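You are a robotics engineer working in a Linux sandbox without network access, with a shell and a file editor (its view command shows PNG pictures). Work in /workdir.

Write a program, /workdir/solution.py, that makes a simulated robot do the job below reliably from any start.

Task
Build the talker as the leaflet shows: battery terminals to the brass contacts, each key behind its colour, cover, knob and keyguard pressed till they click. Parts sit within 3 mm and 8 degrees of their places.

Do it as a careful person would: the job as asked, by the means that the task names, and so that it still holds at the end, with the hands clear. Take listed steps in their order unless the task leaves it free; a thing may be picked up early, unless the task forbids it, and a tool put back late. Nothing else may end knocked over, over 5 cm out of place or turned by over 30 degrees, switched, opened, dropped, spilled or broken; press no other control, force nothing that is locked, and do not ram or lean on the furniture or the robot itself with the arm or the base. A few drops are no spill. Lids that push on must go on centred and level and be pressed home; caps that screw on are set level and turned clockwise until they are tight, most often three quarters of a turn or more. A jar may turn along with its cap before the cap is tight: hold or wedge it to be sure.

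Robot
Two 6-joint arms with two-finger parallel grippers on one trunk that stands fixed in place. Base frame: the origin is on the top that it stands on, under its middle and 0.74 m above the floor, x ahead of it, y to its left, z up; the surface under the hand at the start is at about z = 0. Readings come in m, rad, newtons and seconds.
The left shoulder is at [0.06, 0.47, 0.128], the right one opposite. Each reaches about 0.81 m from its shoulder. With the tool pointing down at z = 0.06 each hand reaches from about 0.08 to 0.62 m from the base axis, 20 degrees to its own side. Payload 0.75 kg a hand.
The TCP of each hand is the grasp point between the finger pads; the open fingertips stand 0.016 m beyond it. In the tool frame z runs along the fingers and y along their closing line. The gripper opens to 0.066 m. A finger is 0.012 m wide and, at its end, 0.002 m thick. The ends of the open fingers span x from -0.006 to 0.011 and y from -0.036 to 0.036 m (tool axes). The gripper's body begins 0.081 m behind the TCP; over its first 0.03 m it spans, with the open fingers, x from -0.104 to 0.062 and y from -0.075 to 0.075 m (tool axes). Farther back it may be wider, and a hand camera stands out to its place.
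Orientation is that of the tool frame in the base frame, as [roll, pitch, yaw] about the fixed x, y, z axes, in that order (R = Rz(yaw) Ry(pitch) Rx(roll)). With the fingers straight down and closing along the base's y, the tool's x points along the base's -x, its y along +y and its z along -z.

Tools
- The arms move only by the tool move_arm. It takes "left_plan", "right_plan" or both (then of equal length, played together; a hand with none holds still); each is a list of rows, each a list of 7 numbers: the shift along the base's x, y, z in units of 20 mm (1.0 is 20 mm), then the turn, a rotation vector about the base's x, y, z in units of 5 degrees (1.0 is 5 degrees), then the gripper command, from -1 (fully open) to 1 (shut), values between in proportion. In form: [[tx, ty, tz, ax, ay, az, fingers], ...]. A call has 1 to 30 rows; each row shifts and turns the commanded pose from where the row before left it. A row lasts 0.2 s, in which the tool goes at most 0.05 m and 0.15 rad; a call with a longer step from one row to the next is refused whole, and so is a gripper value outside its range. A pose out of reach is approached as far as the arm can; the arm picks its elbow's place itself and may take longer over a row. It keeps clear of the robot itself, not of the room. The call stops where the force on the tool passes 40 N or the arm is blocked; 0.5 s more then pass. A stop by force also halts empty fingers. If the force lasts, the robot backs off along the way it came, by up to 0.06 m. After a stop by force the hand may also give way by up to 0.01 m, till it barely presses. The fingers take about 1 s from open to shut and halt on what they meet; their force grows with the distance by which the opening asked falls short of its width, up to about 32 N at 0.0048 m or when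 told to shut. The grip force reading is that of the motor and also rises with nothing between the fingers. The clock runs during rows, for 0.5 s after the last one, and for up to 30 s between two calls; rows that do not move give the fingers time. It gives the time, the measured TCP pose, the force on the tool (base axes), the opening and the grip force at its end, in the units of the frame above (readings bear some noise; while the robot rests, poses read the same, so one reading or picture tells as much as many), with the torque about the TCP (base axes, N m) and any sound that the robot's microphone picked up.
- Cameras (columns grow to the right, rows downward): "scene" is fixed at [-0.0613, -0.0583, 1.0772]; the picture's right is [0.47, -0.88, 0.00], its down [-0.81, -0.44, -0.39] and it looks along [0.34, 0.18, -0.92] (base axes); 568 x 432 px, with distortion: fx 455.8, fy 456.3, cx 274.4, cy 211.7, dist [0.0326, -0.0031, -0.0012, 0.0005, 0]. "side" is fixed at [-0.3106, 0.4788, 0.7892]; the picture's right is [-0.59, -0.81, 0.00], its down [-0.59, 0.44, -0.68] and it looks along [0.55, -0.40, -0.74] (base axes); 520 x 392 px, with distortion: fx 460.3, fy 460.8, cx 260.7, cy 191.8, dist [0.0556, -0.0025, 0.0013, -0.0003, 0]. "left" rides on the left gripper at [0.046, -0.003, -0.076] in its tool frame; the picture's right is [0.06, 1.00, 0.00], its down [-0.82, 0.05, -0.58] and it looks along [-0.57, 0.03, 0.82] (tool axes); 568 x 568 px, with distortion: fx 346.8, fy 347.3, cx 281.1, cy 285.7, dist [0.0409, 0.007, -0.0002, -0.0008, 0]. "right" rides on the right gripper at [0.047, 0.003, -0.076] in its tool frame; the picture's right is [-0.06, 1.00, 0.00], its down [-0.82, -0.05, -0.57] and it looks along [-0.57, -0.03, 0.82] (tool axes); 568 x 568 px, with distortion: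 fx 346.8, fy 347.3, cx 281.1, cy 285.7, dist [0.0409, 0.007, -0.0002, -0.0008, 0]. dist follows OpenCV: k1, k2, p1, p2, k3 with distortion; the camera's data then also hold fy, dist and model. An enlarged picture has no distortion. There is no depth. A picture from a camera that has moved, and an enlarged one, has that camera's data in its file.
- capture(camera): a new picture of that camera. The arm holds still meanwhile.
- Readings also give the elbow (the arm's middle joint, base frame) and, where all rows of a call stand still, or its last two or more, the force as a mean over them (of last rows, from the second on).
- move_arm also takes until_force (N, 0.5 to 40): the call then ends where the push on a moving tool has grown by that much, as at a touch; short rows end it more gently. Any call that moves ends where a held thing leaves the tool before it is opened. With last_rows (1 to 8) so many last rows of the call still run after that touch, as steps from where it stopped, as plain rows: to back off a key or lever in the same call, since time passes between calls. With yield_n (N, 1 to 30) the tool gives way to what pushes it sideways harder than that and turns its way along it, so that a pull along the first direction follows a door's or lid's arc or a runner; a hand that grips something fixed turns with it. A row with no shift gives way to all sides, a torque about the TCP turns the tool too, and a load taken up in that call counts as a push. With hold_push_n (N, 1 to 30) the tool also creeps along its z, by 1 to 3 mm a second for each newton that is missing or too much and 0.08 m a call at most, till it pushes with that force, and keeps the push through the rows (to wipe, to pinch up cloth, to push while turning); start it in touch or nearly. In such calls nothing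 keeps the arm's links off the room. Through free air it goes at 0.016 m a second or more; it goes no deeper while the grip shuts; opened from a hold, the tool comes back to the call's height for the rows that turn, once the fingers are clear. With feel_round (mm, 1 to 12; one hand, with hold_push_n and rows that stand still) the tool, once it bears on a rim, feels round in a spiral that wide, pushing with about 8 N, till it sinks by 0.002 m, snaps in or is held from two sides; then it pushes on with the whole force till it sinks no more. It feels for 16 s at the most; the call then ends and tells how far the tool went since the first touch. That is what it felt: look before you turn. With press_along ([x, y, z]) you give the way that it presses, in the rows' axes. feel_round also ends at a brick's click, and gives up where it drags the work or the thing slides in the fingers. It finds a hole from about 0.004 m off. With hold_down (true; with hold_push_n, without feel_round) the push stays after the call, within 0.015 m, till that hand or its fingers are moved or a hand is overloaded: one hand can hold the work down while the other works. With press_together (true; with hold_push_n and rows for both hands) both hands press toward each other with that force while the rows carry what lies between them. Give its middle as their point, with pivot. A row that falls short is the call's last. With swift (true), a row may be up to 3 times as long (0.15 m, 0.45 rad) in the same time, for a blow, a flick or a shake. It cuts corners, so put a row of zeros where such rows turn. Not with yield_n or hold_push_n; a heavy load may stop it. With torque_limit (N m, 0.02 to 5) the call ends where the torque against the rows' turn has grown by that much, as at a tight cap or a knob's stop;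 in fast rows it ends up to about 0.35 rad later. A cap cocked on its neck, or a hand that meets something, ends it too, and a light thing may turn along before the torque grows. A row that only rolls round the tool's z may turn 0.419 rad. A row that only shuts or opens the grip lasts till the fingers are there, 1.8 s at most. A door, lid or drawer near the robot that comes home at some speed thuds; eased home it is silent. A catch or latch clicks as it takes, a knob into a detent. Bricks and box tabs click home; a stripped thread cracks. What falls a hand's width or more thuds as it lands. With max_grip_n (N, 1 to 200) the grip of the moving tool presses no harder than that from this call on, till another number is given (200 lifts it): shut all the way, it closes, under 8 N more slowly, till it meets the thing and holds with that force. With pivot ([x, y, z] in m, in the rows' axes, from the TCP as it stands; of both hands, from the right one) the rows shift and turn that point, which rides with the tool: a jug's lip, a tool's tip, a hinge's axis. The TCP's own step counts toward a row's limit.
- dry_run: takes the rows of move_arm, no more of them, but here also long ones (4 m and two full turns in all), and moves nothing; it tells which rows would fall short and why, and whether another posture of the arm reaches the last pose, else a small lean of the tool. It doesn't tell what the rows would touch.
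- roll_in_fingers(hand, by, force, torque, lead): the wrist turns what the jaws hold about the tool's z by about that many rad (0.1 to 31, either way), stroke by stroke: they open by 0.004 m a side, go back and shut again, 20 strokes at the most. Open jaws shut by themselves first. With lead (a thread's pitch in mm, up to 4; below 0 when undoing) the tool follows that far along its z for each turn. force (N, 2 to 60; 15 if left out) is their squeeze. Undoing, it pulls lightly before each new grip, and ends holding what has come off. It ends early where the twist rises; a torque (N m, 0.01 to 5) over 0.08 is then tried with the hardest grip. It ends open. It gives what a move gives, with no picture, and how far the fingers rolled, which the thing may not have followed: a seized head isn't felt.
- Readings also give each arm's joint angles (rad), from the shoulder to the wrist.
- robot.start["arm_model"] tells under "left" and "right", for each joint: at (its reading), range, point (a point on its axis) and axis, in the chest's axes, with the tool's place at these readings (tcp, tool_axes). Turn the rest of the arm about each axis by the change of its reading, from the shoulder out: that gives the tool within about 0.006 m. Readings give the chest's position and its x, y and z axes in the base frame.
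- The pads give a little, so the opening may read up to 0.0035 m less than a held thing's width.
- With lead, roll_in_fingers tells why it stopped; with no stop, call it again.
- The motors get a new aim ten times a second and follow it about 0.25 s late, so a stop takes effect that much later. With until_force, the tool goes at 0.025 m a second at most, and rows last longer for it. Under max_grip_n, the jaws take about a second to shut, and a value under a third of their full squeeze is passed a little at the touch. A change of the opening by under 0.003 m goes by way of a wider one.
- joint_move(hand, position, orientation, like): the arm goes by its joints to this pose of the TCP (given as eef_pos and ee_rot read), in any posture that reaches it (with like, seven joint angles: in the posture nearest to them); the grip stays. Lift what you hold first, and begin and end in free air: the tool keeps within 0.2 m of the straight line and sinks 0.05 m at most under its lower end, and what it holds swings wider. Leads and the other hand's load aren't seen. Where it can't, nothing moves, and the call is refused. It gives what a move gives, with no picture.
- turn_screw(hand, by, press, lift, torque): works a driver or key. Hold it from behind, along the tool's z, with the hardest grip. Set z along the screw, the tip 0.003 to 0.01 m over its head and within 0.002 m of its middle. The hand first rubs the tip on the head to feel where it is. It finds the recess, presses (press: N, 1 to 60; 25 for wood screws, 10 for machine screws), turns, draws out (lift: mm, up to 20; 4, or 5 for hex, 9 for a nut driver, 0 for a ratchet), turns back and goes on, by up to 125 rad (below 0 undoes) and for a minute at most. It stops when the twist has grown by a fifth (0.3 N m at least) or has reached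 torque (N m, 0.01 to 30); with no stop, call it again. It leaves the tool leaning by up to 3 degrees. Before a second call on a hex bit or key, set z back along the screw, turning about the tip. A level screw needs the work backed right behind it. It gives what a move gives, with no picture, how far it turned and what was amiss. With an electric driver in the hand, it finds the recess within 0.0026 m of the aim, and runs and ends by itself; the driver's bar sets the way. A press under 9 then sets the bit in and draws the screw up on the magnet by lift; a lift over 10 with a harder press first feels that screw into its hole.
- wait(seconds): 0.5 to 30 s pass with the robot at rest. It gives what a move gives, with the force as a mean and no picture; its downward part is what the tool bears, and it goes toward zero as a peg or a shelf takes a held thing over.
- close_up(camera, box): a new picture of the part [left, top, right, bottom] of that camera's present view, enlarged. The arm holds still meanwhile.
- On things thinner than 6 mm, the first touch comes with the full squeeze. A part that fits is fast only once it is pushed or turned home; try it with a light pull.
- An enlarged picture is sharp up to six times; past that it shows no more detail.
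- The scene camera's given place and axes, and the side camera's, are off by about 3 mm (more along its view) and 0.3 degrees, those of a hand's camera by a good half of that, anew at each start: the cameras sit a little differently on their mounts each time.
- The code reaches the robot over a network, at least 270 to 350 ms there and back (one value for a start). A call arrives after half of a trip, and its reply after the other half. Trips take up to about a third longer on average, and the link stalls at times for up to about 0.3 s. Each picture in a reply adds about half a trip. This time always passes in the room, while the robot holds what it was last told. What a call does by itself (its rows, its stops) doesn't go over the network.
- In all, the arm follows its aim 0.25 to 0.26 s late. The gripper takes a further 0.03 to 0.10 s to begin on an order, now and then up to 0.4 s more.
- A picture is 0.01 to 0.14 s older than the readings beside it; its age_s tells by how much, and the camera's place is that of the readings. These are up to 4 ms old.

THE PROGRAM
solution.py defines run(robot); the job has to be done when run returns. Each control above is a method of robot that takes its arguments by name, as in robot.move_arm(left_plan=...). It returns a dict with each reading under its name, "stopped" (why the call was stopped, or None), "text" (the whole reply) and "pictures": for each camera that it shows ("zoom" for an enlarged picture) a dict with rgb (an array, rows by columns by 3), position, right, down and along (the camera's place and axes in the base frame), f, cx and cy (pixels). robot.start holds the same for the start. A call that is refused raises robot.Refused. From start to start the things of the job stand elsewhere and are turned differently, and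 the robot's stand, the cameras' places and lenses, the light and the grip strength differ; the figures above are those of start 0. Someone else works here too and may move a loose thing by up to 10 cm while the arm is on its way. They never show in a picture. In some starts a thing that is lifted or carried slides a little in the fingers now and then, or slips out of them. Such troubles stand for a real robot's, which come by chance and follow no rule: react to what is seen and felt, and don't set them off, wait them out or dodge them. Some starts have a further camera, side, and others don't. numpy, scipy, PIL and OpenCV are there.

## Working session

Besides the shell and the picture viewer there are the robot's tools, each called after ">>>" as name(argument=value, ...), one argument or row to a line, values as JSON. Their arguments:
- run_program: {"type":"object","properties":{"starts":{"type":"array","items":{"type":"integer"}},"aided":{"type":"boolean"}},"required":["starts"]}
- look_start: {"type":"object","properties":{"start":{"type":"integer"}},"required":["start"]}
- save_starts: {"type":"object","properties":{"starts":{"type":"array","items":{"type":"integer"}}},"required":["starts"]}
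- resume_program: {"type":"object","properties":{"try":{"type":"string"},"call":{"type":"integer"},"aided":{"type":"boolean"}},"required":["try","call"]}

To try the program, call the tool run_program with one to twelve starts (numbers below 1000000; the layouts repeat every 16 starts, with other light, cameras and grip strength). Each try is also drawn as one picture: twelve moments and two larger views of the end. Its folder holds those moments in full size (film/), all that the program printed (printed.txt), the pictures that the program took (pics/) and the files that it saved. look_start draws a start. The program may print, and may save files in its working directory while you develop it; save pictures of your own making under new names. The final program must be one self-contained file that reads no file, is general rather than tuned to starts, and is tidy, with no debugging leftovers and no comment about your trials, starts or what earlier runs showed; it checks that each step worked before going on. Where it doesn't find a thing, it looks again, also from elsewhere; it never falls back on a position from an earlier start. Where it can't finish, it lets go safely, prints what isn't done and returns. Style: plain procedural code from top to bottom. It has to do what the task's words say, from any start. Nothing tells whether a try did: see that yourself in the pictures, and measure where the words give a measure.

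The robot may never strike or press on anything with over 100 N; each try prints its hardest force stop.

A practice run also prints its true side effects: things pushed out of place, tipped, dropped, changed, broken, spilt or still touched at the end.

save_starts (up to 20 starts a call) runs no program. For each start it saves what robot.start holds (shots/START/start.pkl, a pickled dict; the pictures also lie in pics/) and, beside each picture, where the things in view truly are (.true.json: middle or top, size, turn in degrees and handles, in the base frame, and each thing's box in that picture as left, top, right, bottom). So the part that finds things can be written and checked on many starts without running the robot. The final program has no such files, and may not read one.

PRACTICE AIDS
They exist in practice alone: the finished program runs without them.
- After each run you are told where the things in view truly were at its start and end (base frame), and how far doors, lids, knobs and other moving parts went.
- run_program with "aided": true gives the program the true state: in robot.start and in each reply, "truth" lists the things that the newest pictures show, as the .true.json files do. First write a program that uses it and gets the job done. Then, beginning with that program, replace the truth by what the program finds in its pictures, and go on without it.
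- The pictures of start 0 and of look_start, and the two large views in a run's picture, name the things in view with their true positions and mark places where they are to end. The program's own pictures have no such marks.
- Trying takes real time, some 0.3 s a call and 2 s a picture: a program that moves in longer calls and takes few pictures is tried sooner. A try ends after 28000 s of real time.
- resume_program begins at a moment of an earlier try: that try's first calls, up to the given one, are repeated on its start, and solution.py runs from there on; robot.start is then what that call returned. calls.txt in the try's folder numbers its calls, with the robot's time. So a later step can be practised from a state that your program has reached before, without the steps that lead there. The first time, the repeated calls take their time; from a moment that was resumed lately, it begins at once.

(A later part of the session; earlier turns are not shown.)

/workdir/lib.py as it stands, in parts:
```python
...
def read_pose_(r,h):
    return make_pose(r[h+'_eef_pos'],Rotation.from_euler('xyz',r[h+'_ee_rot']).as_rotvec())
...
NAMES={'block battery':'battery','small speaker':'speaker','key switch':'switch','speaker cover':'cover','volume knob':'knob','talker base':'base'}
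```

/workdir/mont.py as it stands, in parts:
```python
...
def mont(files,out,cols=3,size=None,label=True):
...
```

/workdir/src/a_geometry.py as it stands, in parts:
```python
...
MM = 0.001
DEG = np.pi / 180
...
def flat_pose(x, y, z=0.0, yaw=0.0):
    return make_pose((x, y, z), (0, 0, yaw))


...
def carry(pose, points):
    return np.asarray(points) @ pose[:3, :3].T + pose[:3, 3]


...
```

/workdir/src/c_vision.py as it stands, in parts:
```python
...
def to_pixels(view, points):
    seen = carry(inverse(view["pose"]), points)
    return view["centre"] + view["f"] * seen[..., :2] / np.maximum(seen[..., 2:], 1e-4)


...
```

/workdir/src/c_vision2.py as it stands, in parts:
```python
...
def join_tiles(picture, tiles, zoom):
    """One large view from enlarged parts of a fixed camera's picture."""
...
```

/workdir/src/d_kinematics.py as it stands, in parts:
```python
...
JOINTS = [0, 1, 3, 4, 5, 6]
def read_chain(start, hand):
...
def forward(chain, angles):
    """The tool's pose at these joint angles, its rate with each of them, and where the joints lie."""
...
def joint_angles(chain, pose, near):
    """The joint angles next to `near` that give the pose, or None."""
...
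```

```bash
cd /workdir && cat lib.py mont.py t7.py exp5.py exp4.py; cat ba.py
```

```text
import glob,pickle,json,time
for _f in sorted(glob.glob('/workdir/src/*.py')):
    exec(compile(open(_f).read(),_f,'exec'))
from PIL import Image
import mont
np.set_printoptions(precision=2,suppress=True,linewidth=170)
def overlay(view,bodies,others=[],scale=1,crop=None):
    im=np.clip(view['image'],0,255).astype(np.uint8)
    im=cv2.resize(im,None,fx=scale,fy=scale,interpolation=cv2.INTER_CUBIC)
    for i,(s,p) in enumerate(bodies):
        e=visible_edges(view,s,p,others+[b for j,b in enumerate(bodies) if j!=i])
        if len(e['points'])==0: continue
        off,st=find_edges(view,e,p,2)
        px=(to_pixels(view,carry(p,e['points']))+0.5)*scale-0.5
        for q,o,t,ol in zip(px,off,st,e['crisp']>0.5):
            c=((0,255,0) if ol else (0,255,255)) if abs(o)<1.2 and t>3 else (255,0,255)
            cv2.circle(im,(int(q[0]*16),int(q[1]*16)),14,c,-1,cv2.LINE_AA,4)
    if crop is not None:
        im=im[max(0,int(crop[1]*scale)):int(crop[3]*scale),max(0,int(crop[0]*scale)):int(crop[2]*scale)]
    return np.ascontiguousarray(im)
def read_pose_(r,h):
    return make_pose(r[h+'_eef_pos'],Rotation.from_euler('xyz',r[h+'_ee_rot']).as_rotvec())
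def show(g): return np.r_[g[:3]*1000,g[3:]/DEG]
import os
if os.path.exists('/workdir/pics/m.png'): os.remove('/workdir/pics/m.png')
NAMES={'block battery':'battery','small speaker':'speaker','key switch':'switch','speaker cover':'cover','volume knob':'knob','talker base':'base'}
import sys
from PIL import Image, ImageDraw
def mont(files,out,cols=3,size=None,label=True):
    ims=[Image.open(f).convert('RGB') if isinstance(f,str) else Image.fromarray(f) for f in files]
    if size: ims=[i.resize((size,int(size*i.size[1]/i.size[0])),Image.LANCZOS) for i in ims]
    w=max(i.size[0] for i in ims);h=max(i.size[1] for i in ims)
    rows=(len(ims)+cols-1)//cols
    W=Image.new('RGB',(w*min(cols,len(ims)),h*rows))
    for i,im in enumerate(ims):
        if label and isinstance(files[i],str): ImageDraw.Draw(im).text((3,im.size[1]-12),files[i].split('/')[-1],fill=(255,255,0))
        W.paste(im,((i%cols)*w,(i//cols)*h))
    W.save(out)
if __name__=='__main__':
    mont(sys.argv[4:],sys.argv[1],int(sys.argv[2]),int(sys.argv[3]) or None)
from lib import *
ims=[]
for s in (0,1,7,13):
    o,tr=pickle.load(open(f'runs/009_start{s}/log.pkl','rb'));st=pickle.load(open(f'shots/{s}/start.pkl','rb'))
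    v=join_tiles(st['pictures']['scene'],o['scene'],3);t0=time.time();bodies=[]
    print('==',s)
    for n in KINDS:
        F=find_things(v,n,[],count=7 if KINDS[n]['tint']=='black' else 2);txt=''
        for f in F:
            T=[t for t in tr if NAMES.get(t['name'],t['name'])==n]
            t=min(T,key=lambda t:np.linalg.norm(np.array(t['centre'][:2])-f['pose'][:2,3]))
            d=(f['pose'][:2,3]-t['centre'][:2])*1000;sy=KINDS[n]['symmetry']
            if np.linalg.norm(d)<(15 if n!='leaflet' else 90):
                txt+=f" [m{f['match']:.2f} c{f['colour']:.2f} {d[0]:.0f},{d[1]:.0f}"+(f" {wrap(yaw_of(f['pose'])-(t['yaw']+90*(n=='base'))*DEG,sy)/DEG:.0f}deg" if sy else '')+(f" s{f['sense']:.2f}" if f['sense']!=1 else '')+']';bodies.append((KINDS[n]['solids'],f['pose']))
            elif f['match']>0.3 and f['colour']>0.4: txt+=f" x({f['match']:.2f} {f['colour']:.2f})"
        print(n,txt)
    print(time.time()-t0)
    if s in (1,7):
        ims.append(overlay(v,bodies,[],0.5));tn=v['tints'];im=np.zeros(v['image'].shape,np.uint8)+np.uint8([90,60,20])
        for k,c in (('slate',(120,120,160)),('black',(0,0,0)),('white',(255,255,255)),('red',(255,0,0)),('green',(0,255,0)),('blue',(0,0,255)),('yellow',(255,255,0))): im[tn[k]]=c
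        ims.append(im[::2,::2].copy())
mont.mont(ims,'pics/m.png',2,700)
import pickle
LOG=[]
def rp(r,h): return make_pose(r[h+'_eef_pos'],Rotation.from_euler('xyz',r[h+'_ee_rot']).as_rotvec())
def down(p,yaw,pitch=0): return flat_pose(*p,yaw*DEG)@make_pose(turn=(0,np.pi+pitch*DEG,0))
def run(robot):
    cmd={h:rp(robot.start,h) for h in ('left','right')}
    ch={h:read_chain(robot.start,h) for h in cmd}
    def go(h,T,g=-1,tag='',n=None,still=0,**kw):
        d=gap(cmd[h],T)
        n=n or int(max(np.linalg.norm(d[:3])/0.03,np.linalg.norm(d[3:])/0.13))+1
        r=robot.move_arm(**{h+'_plan':[list(d[:3]/n/0.02)+list(d[3:]/DEG/n/5)+[g]]*n+[[0]*6+[g]]*still},**kw)
        cmd[h]=T
        LOG.append(dict(h=h,tag=tag,r={k:v for k,v in r.items() if k!='pictures'},cmd=T))
        return r
    def wait(h,t):
        r=robot.wait(seconds=t)
        LOG.append(dict(h=h,tag='wait',r={k:v for k,v in r.items() if k!='pictures'},cmd=cmd[h]))
    go('right',down([0.3,-0.5,0.3],0));go('left',down([0.3,0.5,0.3],0))
    out={}
    for cam in ('scene',):
        p=robot.start['pictures'][cam];H,W=p['rgb'].shape[:2]
        out[cam]=[robot.close_up(camera=cam,box=[W*i//3,H*j//3,W*(i+1)//3,H*(j+1)//3])['pictures']['zoom'] for i in range(3) for j in range(3)]
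    with open('dry.txt','w') as f:
      for p,yaw,pitch in (([0.095,0.35,0.02],-74,0),([0.095,0.35,0.02],16,0),([0.095,0.35,0.02],-74,20),([0.095,0.35,0.02],90,0),([0.024,0.093,0.02],-90,0),([0.024,0.093,0.02],0,0),([0.359,-0.104,0.08],-60,0)):
        d=gap(cmd['left'],down(p,yaw,pitch));d1=d*[1,1,0.5,1,1,1];d2=d-d1
        r=robot.dry_run(left_plan=[list(x[:3]/0.02/n)+list(x[3:]/DEG/5/n)+[-1] for x,n in ((d1,6),(d2,3)) for _ in range(n)])
        print(p,yaw,pitch,r,file=f)
    pickle.dump((out,robot.start['truth']),open('log.pkl','wb'))
import pickle
LOG=[]
def rp(r,h): return make_pose(r[h+'_eef_pos'],Rotation.from_euler('xyz',r[h+'_ee_rot']).as_rotvec())
def down(p,yaw,pitch=0): return flat_pose(*p,yaw*DEG)@make_pose(turn=(0,np.pi+pitch*DEG,0))
def run(robot):
    cmd={h:rp(robot.start,h) for h in ('left','right')}
    ch={h:read_chain(robot.start,h) for h in cmd}
    def go(h,T,g=-1,tag='',n=None,still=0,**kw):
        d=gap(cmd[h],T)
        n=n or int(max(np.linalg.norm(d[:3])/0.03,np.linalg.norm(d[3:])/0.13))+1
        r=robot.move_arm(**{h+'_plan':[list(d[:3]/n/0.02)+list(d[3:]/DEG/n/5)+[g]]*n+[[0]*6+[g]]*still},**kw)
        cmd[h]=T
        LOG.append(dict(h=h,tag=tag,r={k:v for k,v in r.items() if k!='pictures'},cmd=T))
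        return r
    def wait(h,t):
        r=robot.wait(seconds=t)
        LOG.append(dict(h=h,tag='wait',r={k:v for k,v in r.items() if k!='pictures'},cmd=cmd[h]))
    go('right',down([0.3,-0.5,0.25],0))
    h='left'
    T=down([0.297,0.08,0.09],-90)
    go(h,raised(T,0.05));go(h,T,tag='arrive')
    def raw(rows,tag):
        rows=np.array(rows,float)
        r=robot.move_arm(left_plan=[list(x/20)+[0,0,0,-1] for x in rows])
        cmd[h]=make_pose(rows.sum(0)/1000)@cmd[h]
        LOG.append(dict(h=h,tag=tag,r={k:v for k,v in r.items() if k!='pictures'},cmd=cmd[h]))
    go(h,down([0.52,0.47,0.09],0));wait(h,5)
    for sg in (1,-1):
        for k in range(5): raw([[0,0.08*sg,0]]*30,'tiny')
    for k in range(20): raw([[0,0,5]]*4+[[0,0,-5]]*4+[[0,0,0]]*5,'updown')
    for k in range(12): raw([[0,5,0]]*4+[[0,-5,0]]*4+[[0,0,0]]*5,'side')
    for k in range(12):
        amp=np.r_[0,np.repeat([8*(1-i/10)*(-1)**(i+k) for i in range(10)],2),0,0,0]
        raw(np.diff(amp)[:,None]*[0.7,0.7,1.5],'dither')
    for sg in (1,-1):
        for k in range(30): raw([[0,0.2*sg,0]],'tan')
    for sg in (1,-1):
        for k in range(20): raw([[0.4*sg,0,0]],'rad')
    for sg in (1,-1):
        for k in range(20): raw([[0,0,2*sg]],'vert')
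    pickle.dump((LOG,{k:v for k,v in robot.start.items() if k!='pictures'}),open('log.pkl','wb'))
from lib import *
from scipy.spatial import cKDTree
def bundle(model,dim,obs,fixed=(),iters=5,reach=(4,3,2,2,2),spread=[.02]*3+[.1]*3,prior=1.0):
    """obs: list of dict(view,pose,oth)"""
    dim=dict(dim);keys=[k for k in dim if k not in fixed]
    for it in range(iters):
        rc=reach[min(it,len(reach)-1)]
        for k in keys: dim[k]+=1e-3*np.random.rand()
        M=model(dim);Ms=[model({**dim,k:dim[k]+1e-6}) for k in keys]
        H=np.eye(len(keys))*prior;g=np.zeros(len(keys));ms=[];rs=[]
        for o in obs:
            v=o['view'];sp=np.array(o.get('spread',spread))
            f=fit_pose(v,M,o['pose'],o['oth'],sp,(rc,));o['pose']=p=f['pose'];ms.append(f['match'])
            e=visible_edges(v,M,p,o['oth'])
            if len(e['points'])<10: continue
            off,st=find_edges(v,e,p,rc);J=edge_slopes(v,e,p)
            eye=carry(inverse(p),v['pose'][:3,3]);P=edge_points(M,eye)[1];idx=cKDTree(P).query(e['points'])[1]
            D=np.stack([((edge_points(m,eye)[1]-P)[idx]@p[:3,:3].T*J[:,:3]).sum(1)/1e-6 for m in Ms],1)
            w=np.clip(st/12,0,1)**2*e['crisp']/(1+(off/(0.4*rc))**2)**2*(abs(D).max(1)<100)
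            A=J.T@(J*w[:,None])+np.diag(sp**-2.);Bm=J.T@(D*w[:,None]);Ai=np.linalg.inv(A)
            H+=D.T@(D*w[:,None])-Bm.T@Ai@Bm;g+=D.T@(w*off)-Bm.T@Ai@(J.T@(w*off))
            rs.append(np.sqrt((w*off**2).sum()/w.sum()))
        d=np.linalg.solve(H,g)*1.3
        for k,x in zip(keys,d): dim[k]+=float(np.clip(x,-1.5,1.5))
        if it in (0,iters-1): print(it,round(np.mean(ms),3),round(np.mean(rs),3),round(abs(d).max(),2))
    sd=np.sqrt(np.diag(np.linalg.inv(H)))
    print(', '.join(f'{k}={dim[k]:.2f}' for k in dim))
    print('weak:',[k for k,s in zip(keys,sd) if s>0.15])
    return dim
if __name__=='__main__':
    F=pickle.load(open('fits5.pkl','rb'))
    Ls={s:pickle.load(open(f'runs/005_start{s}/log.pkl','rb'))[0] for s in range(3)}
    obs=[dict(o,view=make_view(Ls[o['s']][o['i']]['pic'])) for o in F if o['h'] in('left','right')][::2]
    d=bundle(base_model,DIM,obs,fixed=('pitch','lz'),iters=12,reach=(5,4,4,3,3,3,2))
```

View /workdir/start0/pics/000_scene.png

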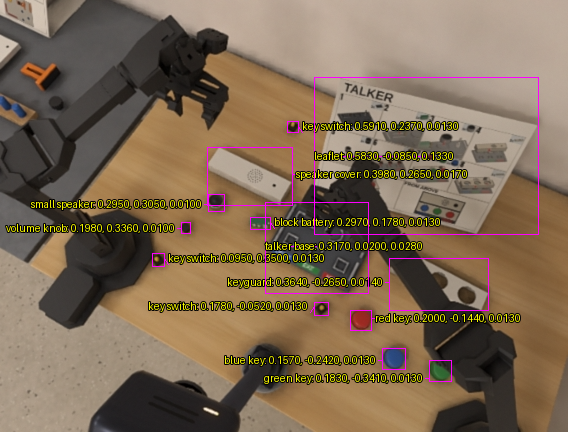

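View /workdir/start0/pics/000_right.png

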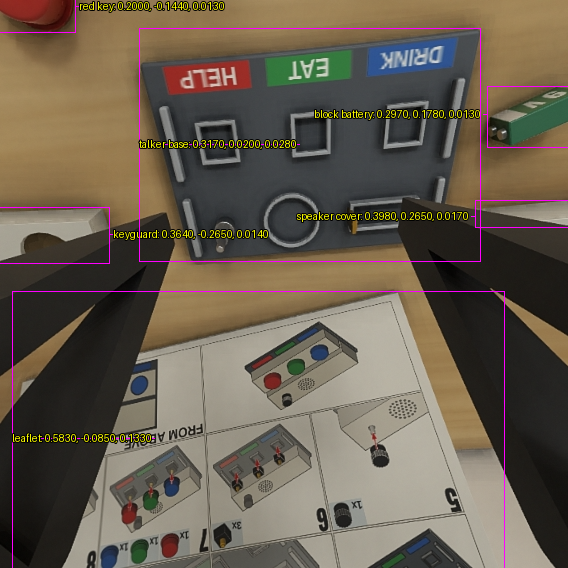

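```bash
cd /workdir && ls pics shots/0 shots/0/pics; python3 -c "
from lib import *
for s in range(16):
    T={}
    L=[]
    for f in glob.glob(f'shots/{s}/pics/*.true.json'):
        d=json.load(open(f))
        for t in (d if isinstance(d,list) else d.get('things',d)):
            if 'centre' in t: T[(t['name'],tuple(t['centre']))]=t
    print(s,' '.join(f\"{NAMES.get(k[0],k[0])[:5]}({k[1][0]*1000:.0f},{k[1][1]*1000:.0f}\"+(f\",{t.get('yaw',0):.0f}\" if k[0] in ('block battery','speaker cover','keyguard','leaflet','key switch') else '')+')' for k,t in sorted(T.items())))
print(json.dumps(list(T.values())[:2]))
"
```

```text
pics:
m.png
scene_m0.png
scene_m1.png

shots/0:
pics
start.pkl

shots/0/pics:
000_left.json
000_left.png
000_left.true.json
000_right.json
000_right.png
000_right.true.json
000_scene.json
000_scene.png
000_scene.true.json
000_side.json
000_side.png
000_side.true.json
0 batte(297,178,-71) blue (157,-242) green(183,-341) switc(95,350,150) switc(178,-52,155) switc(591,237,-97) keygu(364,-265,-92) leafl(583,-85,-79) red k(200,-144) speak(295,305) cover(398,265,-90) base(317,20) knob(198,336)
1 batte(100,120,-128) blue (121,-242) green(192,-409) switc(161,213,-137) switc(239,220,-17) switc(419,-35,55) keygu(369,-274,-91) leafl(556,-96,-88) red k(202,-212) speak(107,-109) cover(437,247,-62) base(267,-30) knob(293,315)
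2 batte(202,136,-46) blue (116,-214) green(221,-428) switc(205,202,-94) switc(208,271,122) switc(387,40,-1) keygu(337,-341,-75) leafl(551,-12,-92) red k(133,-101) speak(24,93) cover(342,264,-93) base(267,-30) knob(238,316)
3 batte(140,180,-99) blue (144,-218) green(204,-336) switc(194,128,-104) switc(248,278,-62) switc(265,209,-18) keygu(385,-263,-95) leafl(587,-43,-95) red k(284,-183) speak(138,64) cover(397,326,-96) base(317,20) knob(290,336)
4 batte(261,178,-49) blue (334,-354) green(358,-480) switc(59,258,-66) switc(94,13,103) switc(359,379,-122) keygu(450,-301,-80) red k(269,-223) speak(483,142) cover(370,218,-96) base(317,-30) knob(113,272)
5 batte(264,190,-47) blue (203,-261) green(233,-429) switc(122,229,115) switc(323,318,-1) switc(473,-44,-46) keygu(442,-321,-75) leafl(615,-17,-90) red k(295,-222) speak(462,35) cover(429,254,-76) base(317,-30) knob(267,302)
6 batte(215,150,-87) blue (172,-229) green(207,-397) switc(278,202,69) switc(459,109,-170) switc(459,195,180) keygu(392,-265,-83) leafl(606,43,-91) red k(153,-89) speak(217,451) cover(378,270,-86) base(317,20) knob(338,443)
7 batte(118,119,-104) blue (179,-251) green(280,-365) switc(171,104,128) switc(263,-135,-40) switc(433,52,-164) keygu(378,-287,-77) leafl(579,14,-86) red k(196,-166) speak(517,330) cover(413,321,-88) base(317,20) knob(190,302)
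8 batte(246,242,-69) blue (205,-139) green(292,-353) switc(97,282,-53) switc(111,48,16) switc(164,315,-108) keygu(410,-250,82) red k(310,-176) speak(185,55) cover(420,330,-96) knob(341,328)
9 batte(140,88,-70) blue (169,-332) green(193,-420) switc(100,162,38) switc(254,271,52) switc(257,176,-23) keygu(351,-290,-107) leafl(575,-78,-90) red k(120,-230) speak(408,-35) cover(403,231,-105) base(267,-30) knob(61,297)
10 batte(227,253,-92) blue (207,-238) green(209,-422) switc(92,336,-3) switc(188,-19,-155) switc(312,403,-103) keygu(384,-222,-91) leafl(599,-83,-86) red k(302,-145) speak(449,471) cover(484,245,-153) knob(170,299)
11 batte(65,81,-55) blue (130,-250) green(122,-319) switc(113,203,142) switc(227,287,-87) switc(333,-66,85) keygu(301,-253,108) leafl(499,22,-87) red k(76,-177) speak(219,192) cover(319,296,-99) base(217,20) knob(164,305)
12 batte(287,251,-10) blue (152,-191) green(212,-459) switc(165,124,-100) switc(194,-22,-166) switc(274,452,125) keygu(338,-242,-92) leafl(624,27,-90) red k(247,-164) speak(138,257) cover(420,311,-93) base(317,20) knob(237,295)
13 batte(294,121,-139) blue (138,-317) green(222,-309) switc(39,292,167) switc(406,51,-168) switc(422,102,-113) keygu(310,-303,-93) leafl(554,-42,-90) red k(136,-155) speak(221,432) cover(408,288,31) base(267,-30) knob(72,230)
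14 batte(231,202,116) blue (111,-281) green(313,-521) switc(134,54,-2) switc(230,288,158) switc(268,341,143) keygu(370,-304,-114) leafl(555,74,-92) red k(228,-219) speak(399,34) cover(369,280,-99) base(267,-30) knob(106,315)
15 batte(193,124,-67) blue (188,-196) green(312,-460) switc(53,110,130) switc(184,445,-32) switc(509,298,34) keygu(403,-253,-78) leafl(605,-21,-95) red k(302,-198) speak(241,200) cover(395,314,-107) base(317,20) knob(284,260)
[{"name": "block battery", "centre": [0.193, 0.124, 0.013], "size": [0.048, 0.018, 0.026], "yaw": -67.0, "tilt": 0, "foot_top_z": [0.0, 0.027]}, {"name": "small speaker", "centre": [0.241, 0.2, 0.01], "size": [0.04, 0.04, 0.02], "yaw": 15.0, "tilt": 0, "foot_top_z": [0.0, 0.02], "box": [-18, -7, 58, 63]}]
```

```bash
cd /workdir && ls runs; cat > t8.py <<'E'
from lib import *
for f in sorted(glob.glob('runs/00[4-8]*/log.pkl')):
    d=pickle.load(open(f,'rb'));print(f,type(d),len(d[0]),list(d[0][0].keys()) if isinstance(d[0],list) else list(d[0].keys()))
st=pickle.load(open('shots/0/start.pkl','rb'))
print([k for k in st]);ch=read_chain(st,'left');print(ch['range'].T,ch['at']);print(ch['points']*1000)
for s in range(16):
    st=pickle.load(open(f'shots/{s}/start.pkl','rb'))
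    print(s,*[read_chain(st,h)['points'][1]*1000 for h in('left','right')],np.array(st['left_eef_pos']),np.array(st['right_eef_pos']),np.array(st['pictures']['scene']['position']),st['pictures']['scene']['rgb'].shape[:2],round(st['pictures']['scene']['f']),st['pictures']['left']['rgb'].shape[:2],round(st['pictures']['left']['f']))
E
python3 t8.py; cat t6.py | head -40
```

```text
002_start0
003_start0
004_start0
005_start0
005_start1
005_start2
006_start0
006_start3
007_start3
008_start3
009_start0
009_start1
009_start13
009_start7
runs/005_start0/log.pkl <class 'tuple'> 38 ['h', 'pic']
runs/005_start1/log.pkl <class 'tuple'> 38 ['h', 'pic']
runs/005_start2/log.pkl <class 'tuple'> 38 ['h', 'pic']
runs/006_start0/log.pkl <class 'tuple'> 165 ['h', 'tag', 'r', 'cmd']
runs/006_start3/log.pkl <class 'tuple'> 181 ['h', 'tag', 'r', 'cmd']
runs/007_start3/log.pkl <class 'tuple'> 65 ['h', 'tag', 'r', 'cmd']
runs/008_start3/log.pkl <class 'tuple'> 199 ['h', 'tag', 'r', 'cmd']
['stopped', 'text', 'time_s', 'left_eef_pos', 'left_ee_rot', 'left_wrist_force', 'left_ft_torque', 'left_gripper_width', 'left_finger_force', 'left_joint angles', 'left_elbow', 'right_eef_pos', 'right_ee_rot', 'right_wrist_force', 'right_ft_torque', 'right_gripper_width', 'right_finger_force', 'right_joint angles', 'right_elbow', 'chest position', 'chest axes', 'pictures', 'arm_model']
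[[-3.05 -1.82  0.03 -3.05 -1.83 -3.05]
 [ 3.05  1.22  3.11  3.05  2.2   3.05]] [ 0.47 -0.12  1.4   0.    1.87  0.47]
[[ 59.9 470.   80. ]
 [ 59.9 470.  128. ]
 [ 79.3 460.1 433.1]
 [249.9 373.3 491. ]
 [335.2 329.8 519.9]
 [334.2 330.  415.2]]
0 [ 59.9 470.  128. ] [  59.9 -470.   128. ] [0.33 0.33 0.32] [ 0.29 -0.01  0.21] [-0.06 -0.06  1.08] (432, 568) 456 (568, 568) 347
1 [ 60.1 470.  127.9] [  60.1 -470.   127.9] [0.4  0.35 0.27] [ 0.35 -0.04  0.21] [0.39 0.12 1.5 ] (432, 568) 568 (568, 568) 347
2 [ 59.9 469.9 128. ] [  59.9 -470.1  128. ] [0.28 0.22 0.32] [ 0.35 -0.05  0.21] [ 0.31 -0.02  1.1 ] (432, 568) 528 (568, 568) 347
3 [ 60.  470.1 128.1] [  60.  -469.9  128.1] [0.3  0.37 0.26] [ 0.29 -0.02  0.21] [0.04 0.09 1.11] (432, 568) 500 (568, 568) 347
4 [ 60.  470.  127.9] [  60.  -470.   127.9] [0.27 0.23 0.32] [ 0.4  -0.61  0.19] [-0.31  0.09  1.45] (432, 568) 584 (568, 568) 347
5 [ 60.2 470.2 127.9] [  60.2 -469.8  127.9] [0.37 0.24 0.21] [ 0.35 -0.03  0.21] [-0.09 -0.09  1.12] (432, 568) 567 (568, 568) 347
6 [ 59.9 469.9 128.1] [  59.9 -470.1  128.1] [0.31 0.28 0.26] [ 0.35 -0.04  0.21] [-0.18 -0.11  1.39] (432, 568) 592 (568, 568) 347
7 [ 59.8 469.9 127.9] [  59.8 -470.1  127.9] [0.32 0.16 0.29] [ 0.34 -0.11  0.21] [-0.14 -0.15  1.06] (432, 568) 592 (568, 568) 347
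8 [ 60. 470. 128.] [  60. -470.  128.] [0.34 0.43 0.34] [ 0.4  -0.47  0.2 ] [-0.11 -0.22  1.12] (432, 568) 520 (568, 568) 347
9 [ 60.1 469.9 128.1] [  60.1 -470.1  128.1] [0.28 0.31 0.34] [ 0.29 -0.    0.21] [-0.25  0.23  1.38] (432, 568) 592 (568, 568) 347
10 [ 60.1 469.9 128. ] [  60.1 -470.1  128. ] [0.34 0.45 0.27] [ 0.4  -0.47  0.2 ] [-0.09  0.01  1.12] (432, 568) 484 (568, 568) 347
11 [ 60.1 470.  128. ] [  60.1 -470.   128. ] [0.32 0.27 0.29] [ 0.35 -0.04  0.21] [-0.06  0.07  1.1 ] (432, 568) 527 (568, 568) 347
12 [ 60. 470. 128.] [  60. -470.  128.] [0.3  0.4  0.29] [ 0.29 -0.02  0.21] [-0.22 -0.16  1.41] (432, 568) 592 (568, 568) 347
13 [ 60.  470.1 127.9] [  60.  -469.9  127.9] [0.3  0.19 0.27] [ 0.35 -0.06  0.23] [0.45 0.07 1.47] (432, 568) 592 (568, 568) 347
14 [ 59.9 469.7 127.9] [  59.9 -470.3  127.9] [0.29 0.3  0.3 ] [ 0.29 -0.02  0.23] [-0.34 -0.17  1.43] (432, 568) 592 (568, 568) 347
15 [ 59.9 470.  128. ] [  59.9 -470.   128. ] [0.27 0.4  0.29] [0.29 0.   0.21] [0.02 0.08 1.18] (432, 568) 483 (568, 568) 347
from lib import *
from t3 import plot
L,st=pickle.load(open('runs/008_start3/log.pkl','rb'))
ims=[]
for tag in ('tiny','updown','side','dither','tan','rad','vert'):
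    E=[e for e in L if e['tag']==tag]
    a=np.array([show(gap(e['cmd'],read_pose_(e['r'],'left'))) for e in E]);n=np.arange(len(a))
    f=np.array([e['r']['left_wrist_force'] for e in E])
    ims.append(np.vstack([plot([(n,a[:,j],1) for j in range(2)],240,200,title=tag+' err x(r) y(b)'),plot([(n,a[:,2],1)],240,160,title='err z'),plot([(n,a[:,3+j],1) for j in range(3)],240,160,title='rot'),plot([(n,f[:,j],1) for j in range(3)],240,160,title='force')]))
mont.mont(ims,'pics/m.png',7)
```

```bash
cd /workdir && sed -n '/^def plot/,/^[a-zA-Z]/p' t3.py | head -20 > /tmp/p.py; cat /tmp/p.py | head -3; cat >> lib.py <<'E'
def plot(series,w=300,h=200,title=''):
    im=np.full((h,w,3),255,np.uint8);X=np.concatenate([s[0] for s in series]);Y=np.concatenate([s[1] for s in series])
    x0,x1,y0,y1=X.min(),X.max()+1e-9,Y.min(),Y.max()+1e-9
    P=lambda x,y:(int(8+(x-x0)/(x1-x0)*(w-16)),int(h-14-(y-y0)/(y1-y0)*(h-32)))
    if y0<0<y1: cv2.line(im,P(x0,0),P(x1,0),(200,200,200))
    for (x,y,l),c in zip(series,[(220,0,0),(0,0,220),(0,150,0),(200,120,0),(150,0,150),(0,150,150)]*3):
        pts=[P(a,b) for a,b in zip(x,y)]
        for p in pts: cv2.circle(im,p,2,c,-1)
        if l: cv2.polylines(im,[np.array(pts)],False,c)
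    cv2.putText(im,f'{title} y[{y0:.2f},{y1:.2f}]',(2,11),0,0.36,(0,0,0));cv2.putText(im,f'x[{x0:.2f},{x1:.2f}]',(2,h-3),0,0.36,(0,0,0));cv2.rectangle(im,(0,0),(w-1,h-1),(0,0,0))
    return im
E
cat > t8.py <<'E'
from lib import *
R=[]
for n,f in enumerate(('006_start0','006_start3','007_start3')):
    L=pickle.load(open(f'runs/{f}/log.pkl','rb'))[0];st=pickle.load(open(f'shots/{f[-1]}/start.pkl','rb'));prev={}
    for e in L:
        if 'r' not in e or 'cmd' not in e: continue
        h=e['h'];ch=read_chain(st,h)
        if h+'_joint angles' not in e['r']: continue
        q0=np.array(e['r'][h+'_joint angles'])[JOINTS];q=joint_angles(ch,read_pose_(e['r'],h),q0);qc=joint_angles(ch,e['cmd'],q0)
        if q is None or qc is None: continue
        if h in prev: R.append([n*2+(h=='right'),np.linalg.norm(e['cmd'][:2,3]-ch['points'][1][:2]),*(q-prev[h])/DEG,*(qc-q)/DEG])
        prev[h]=q
R=np.array(R);ims=[]
for j in range(6):
    ims.append(plot([(np.arcsinh(R[R[:,0]==k,2+j]*3),np.clip(R[R[:,0]==k,8+j],-4,4),0) for k in np.unique(R[:,0])],330,220,f'j{j} lag vs asinh(3dq)'))
for j in (1,2,4):
    m=abs(R[:,2+j])>1
    ims.append(plot([(R[m&(R[:,0]==k),1],np.clip(R[m&(R[:,0]==k),8+j],-4,4),0) for k in np.unique(R[:,0])],330,220,f'j{j} lag vs r'))
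mont.mont(ims,'pics/m.png',3)
E
python3 t8.py
```

```text
def plot(series,W=280,H=220,title=''):
    im=np.full((H,W,3),255,np.uint8)
    X=np.concatenate([s[0] for s in series]);Y=np.concatenate([s[1] for s in series])
```

View /workdir/pics/m.png

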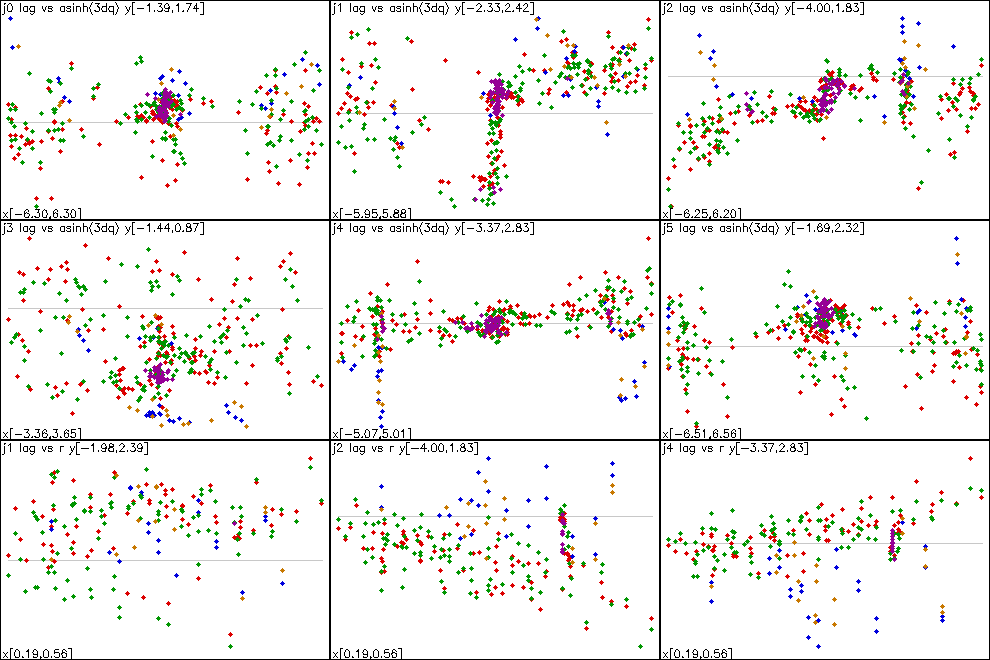

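```bash
cd /workdir && cat > t8.py <<'E'
from lib import *
ims=[]
L,st=pickle.load(open('runs/008_start3/log.pkl','rb'));h='left';ch=read_chain(st,h);R=[]
for e in L[5:]:
    q0=np.array(e['r'][h+'_joint angles'])[JOINTS];q=joint_angles(ch,read_pose_(e['r'],h),q0);qc=joint_angles(ch,e['cmd'],q0)
    J=forward(ch,q)[1];tau=J.T@np.r_[e['r'][h+'_wrist_force'],e['r'][h+'_ft_torque']]
    R.append([*(qc-q)/DEG,*tau,*q/DEG])
R=np.array(R)
for j in range(6):
    k=np.polyfit(R[:,j]*DEG,R[:,6+j],1)
    ims.append(plot([(R[:,j],R[:,6+j],0)],330,200,f'j{j} tau vs lag k={k[0]:.1f}'))
for j in (0,2,4): ims.append(plot([(R[-140:,j]+R[-140:,12+j],R[-140:,j],1)],330,200,f'j{j} lag vs cmd'))
mont.mont(ims,'pics/m.png',3)
print(L[20]['r']['text'])
E
python3 t8.py
```

```text
time_s: 108.1
left_eef_pos: [0.5189, 0.4707, 0.0874]
left_ee_rot: [-3.135, -0.004, 3.14]
left_wrist_force: [5.6, 0.2, 3.1]
left_mean force: [5.6, 0.52, 3.23]
left_ft_torque: [0.03, 0.25, -0.01]
left_gripper_width: 0.0662
left_finger_force: 0.0
left_joint angles: [-0.005, 0.41, 0.0, 1.473, 0.007, 1.262, -0.01]
left_elbow: [0.2341, 0.4712, 0.3783]
right_eef_pos: [0.2982, -0.4987, 0.2597]
right_ee_rot: [3.119, -0.004, -3.14]
right_wrist_force: [0.4, 0.2, -0.4]
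right_mean force: [0.36, 0.0, -0.03]
right_ft_torque: [0.01, 0.02, -0.02]
right_gripper_width: 0.066
right_finger_force: 0.0
right_joint angles: [-0.138, -0.384, 0.0, 1.852, 0.021, 1.681, -0.136]
right_elbow: [0.0028, -0.4611, 0.4273]
left joints allow a turn about the tool's z of: [2.967, -2.967]
chest position: [0.0, 0.0001, 0.1281]
chest axes: [[1.0, 0.0, 0.0], [0.0, 1.0, 0.0], [0.0, 0.0, 1.0]]
```

View /workdir/pics/m.png

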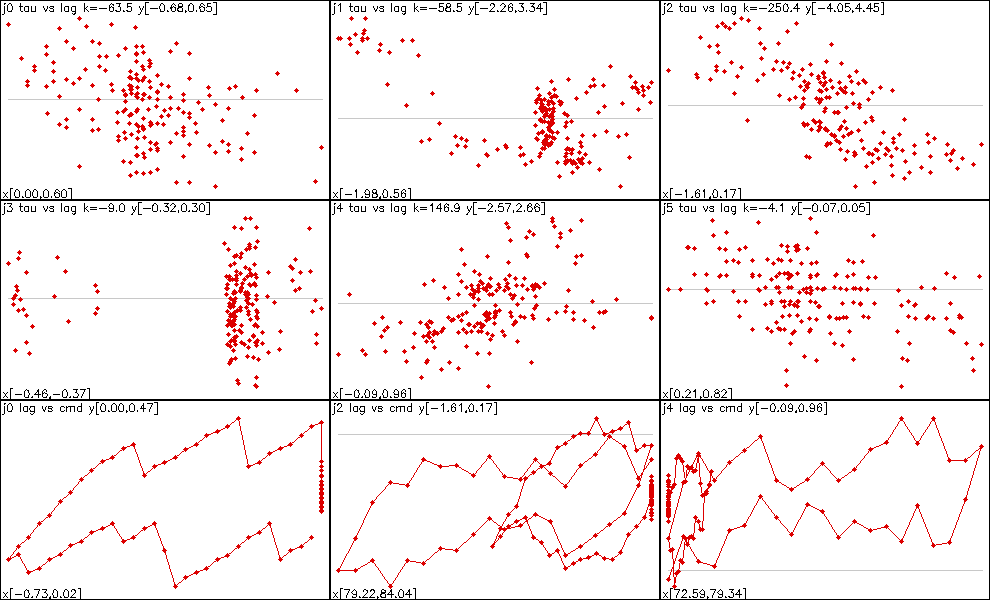

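```bash
cd /workdir && cat > t8.py <<'E'
from lib import *
ims=[]
for s in (0,1,7,13):
    o,tr=pickle.load(open(f'runs/009_start{s}/log.pkl','rb'));st=pickle.load(open(f'shots/{s}/start.pkl','rb'))
    v=join_tiles(st['pictures']['scene'],o['scene'],3)
    t=[t for t in tr if t['name']=='leaflet'][0];print(t)
    P=flat_pose(*t['centre'][:2],0,t['yaw']*DEG)
    C=np.array([(x, y, z) for x in (-210, 210) for y, z in ((-96, 0), (45, 265), (96, 0))])*MM
    px=to_pixels(v,carry(P,C));im=np.clip(v['image'],0,255).astype(np.uint8)
    for i,p in enumerate(px): cv2.circle(im,tuple(map(int,p)),4,(255,0,255),-1);cv2.putText(im,str(i),tuple(map(int,p)),0,0.8,(255,0,0),2)
    lo=np.maximum(px.min(0)-50,0).astype(int);hi=(px.max(0)+50).astype(int);n=max(hi-lo)
    ims.append(im[lo[1]:lo[1]+n,lo[0]:lo[0]+n].copy())
mont.mont(ims,'pics/m.png',2,480)
E
python3 t8.py
```

```text
{'name': 'leaflet', 'centre': [0.583, -0.085, 0.133], 'size': [0.42, 0.193, 0.265], 'yaw': -79.0, 'tilt': 0, 'foot_top_z': [0.0, 0.265]}
{'name': 'leaflet', 'centre': [0.556, -0.096, 0.133], 'size': [0.42, 0.193, 0.265], 'yaw': -88.0, 'tilt': 0, 'foot_top_z': [0.0, 0.265]}
{'name': 'leaflet', 'centre': [0.579, 0.014, 0.133], 'size': [0.42, 0.193, 0.265], 'yaw': -86.0, 'tilt': 0, 'foot_top_z': [0.0, 0.265]}
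{'name': 'leaflet', 'centre': [0.554, -0.042, 0.133], 'size': [0.42, 0.193, 0.265], 'yaw': -90.0, 'tilt': 0, 'foot_top_z': [0.0, 0.265]}
```

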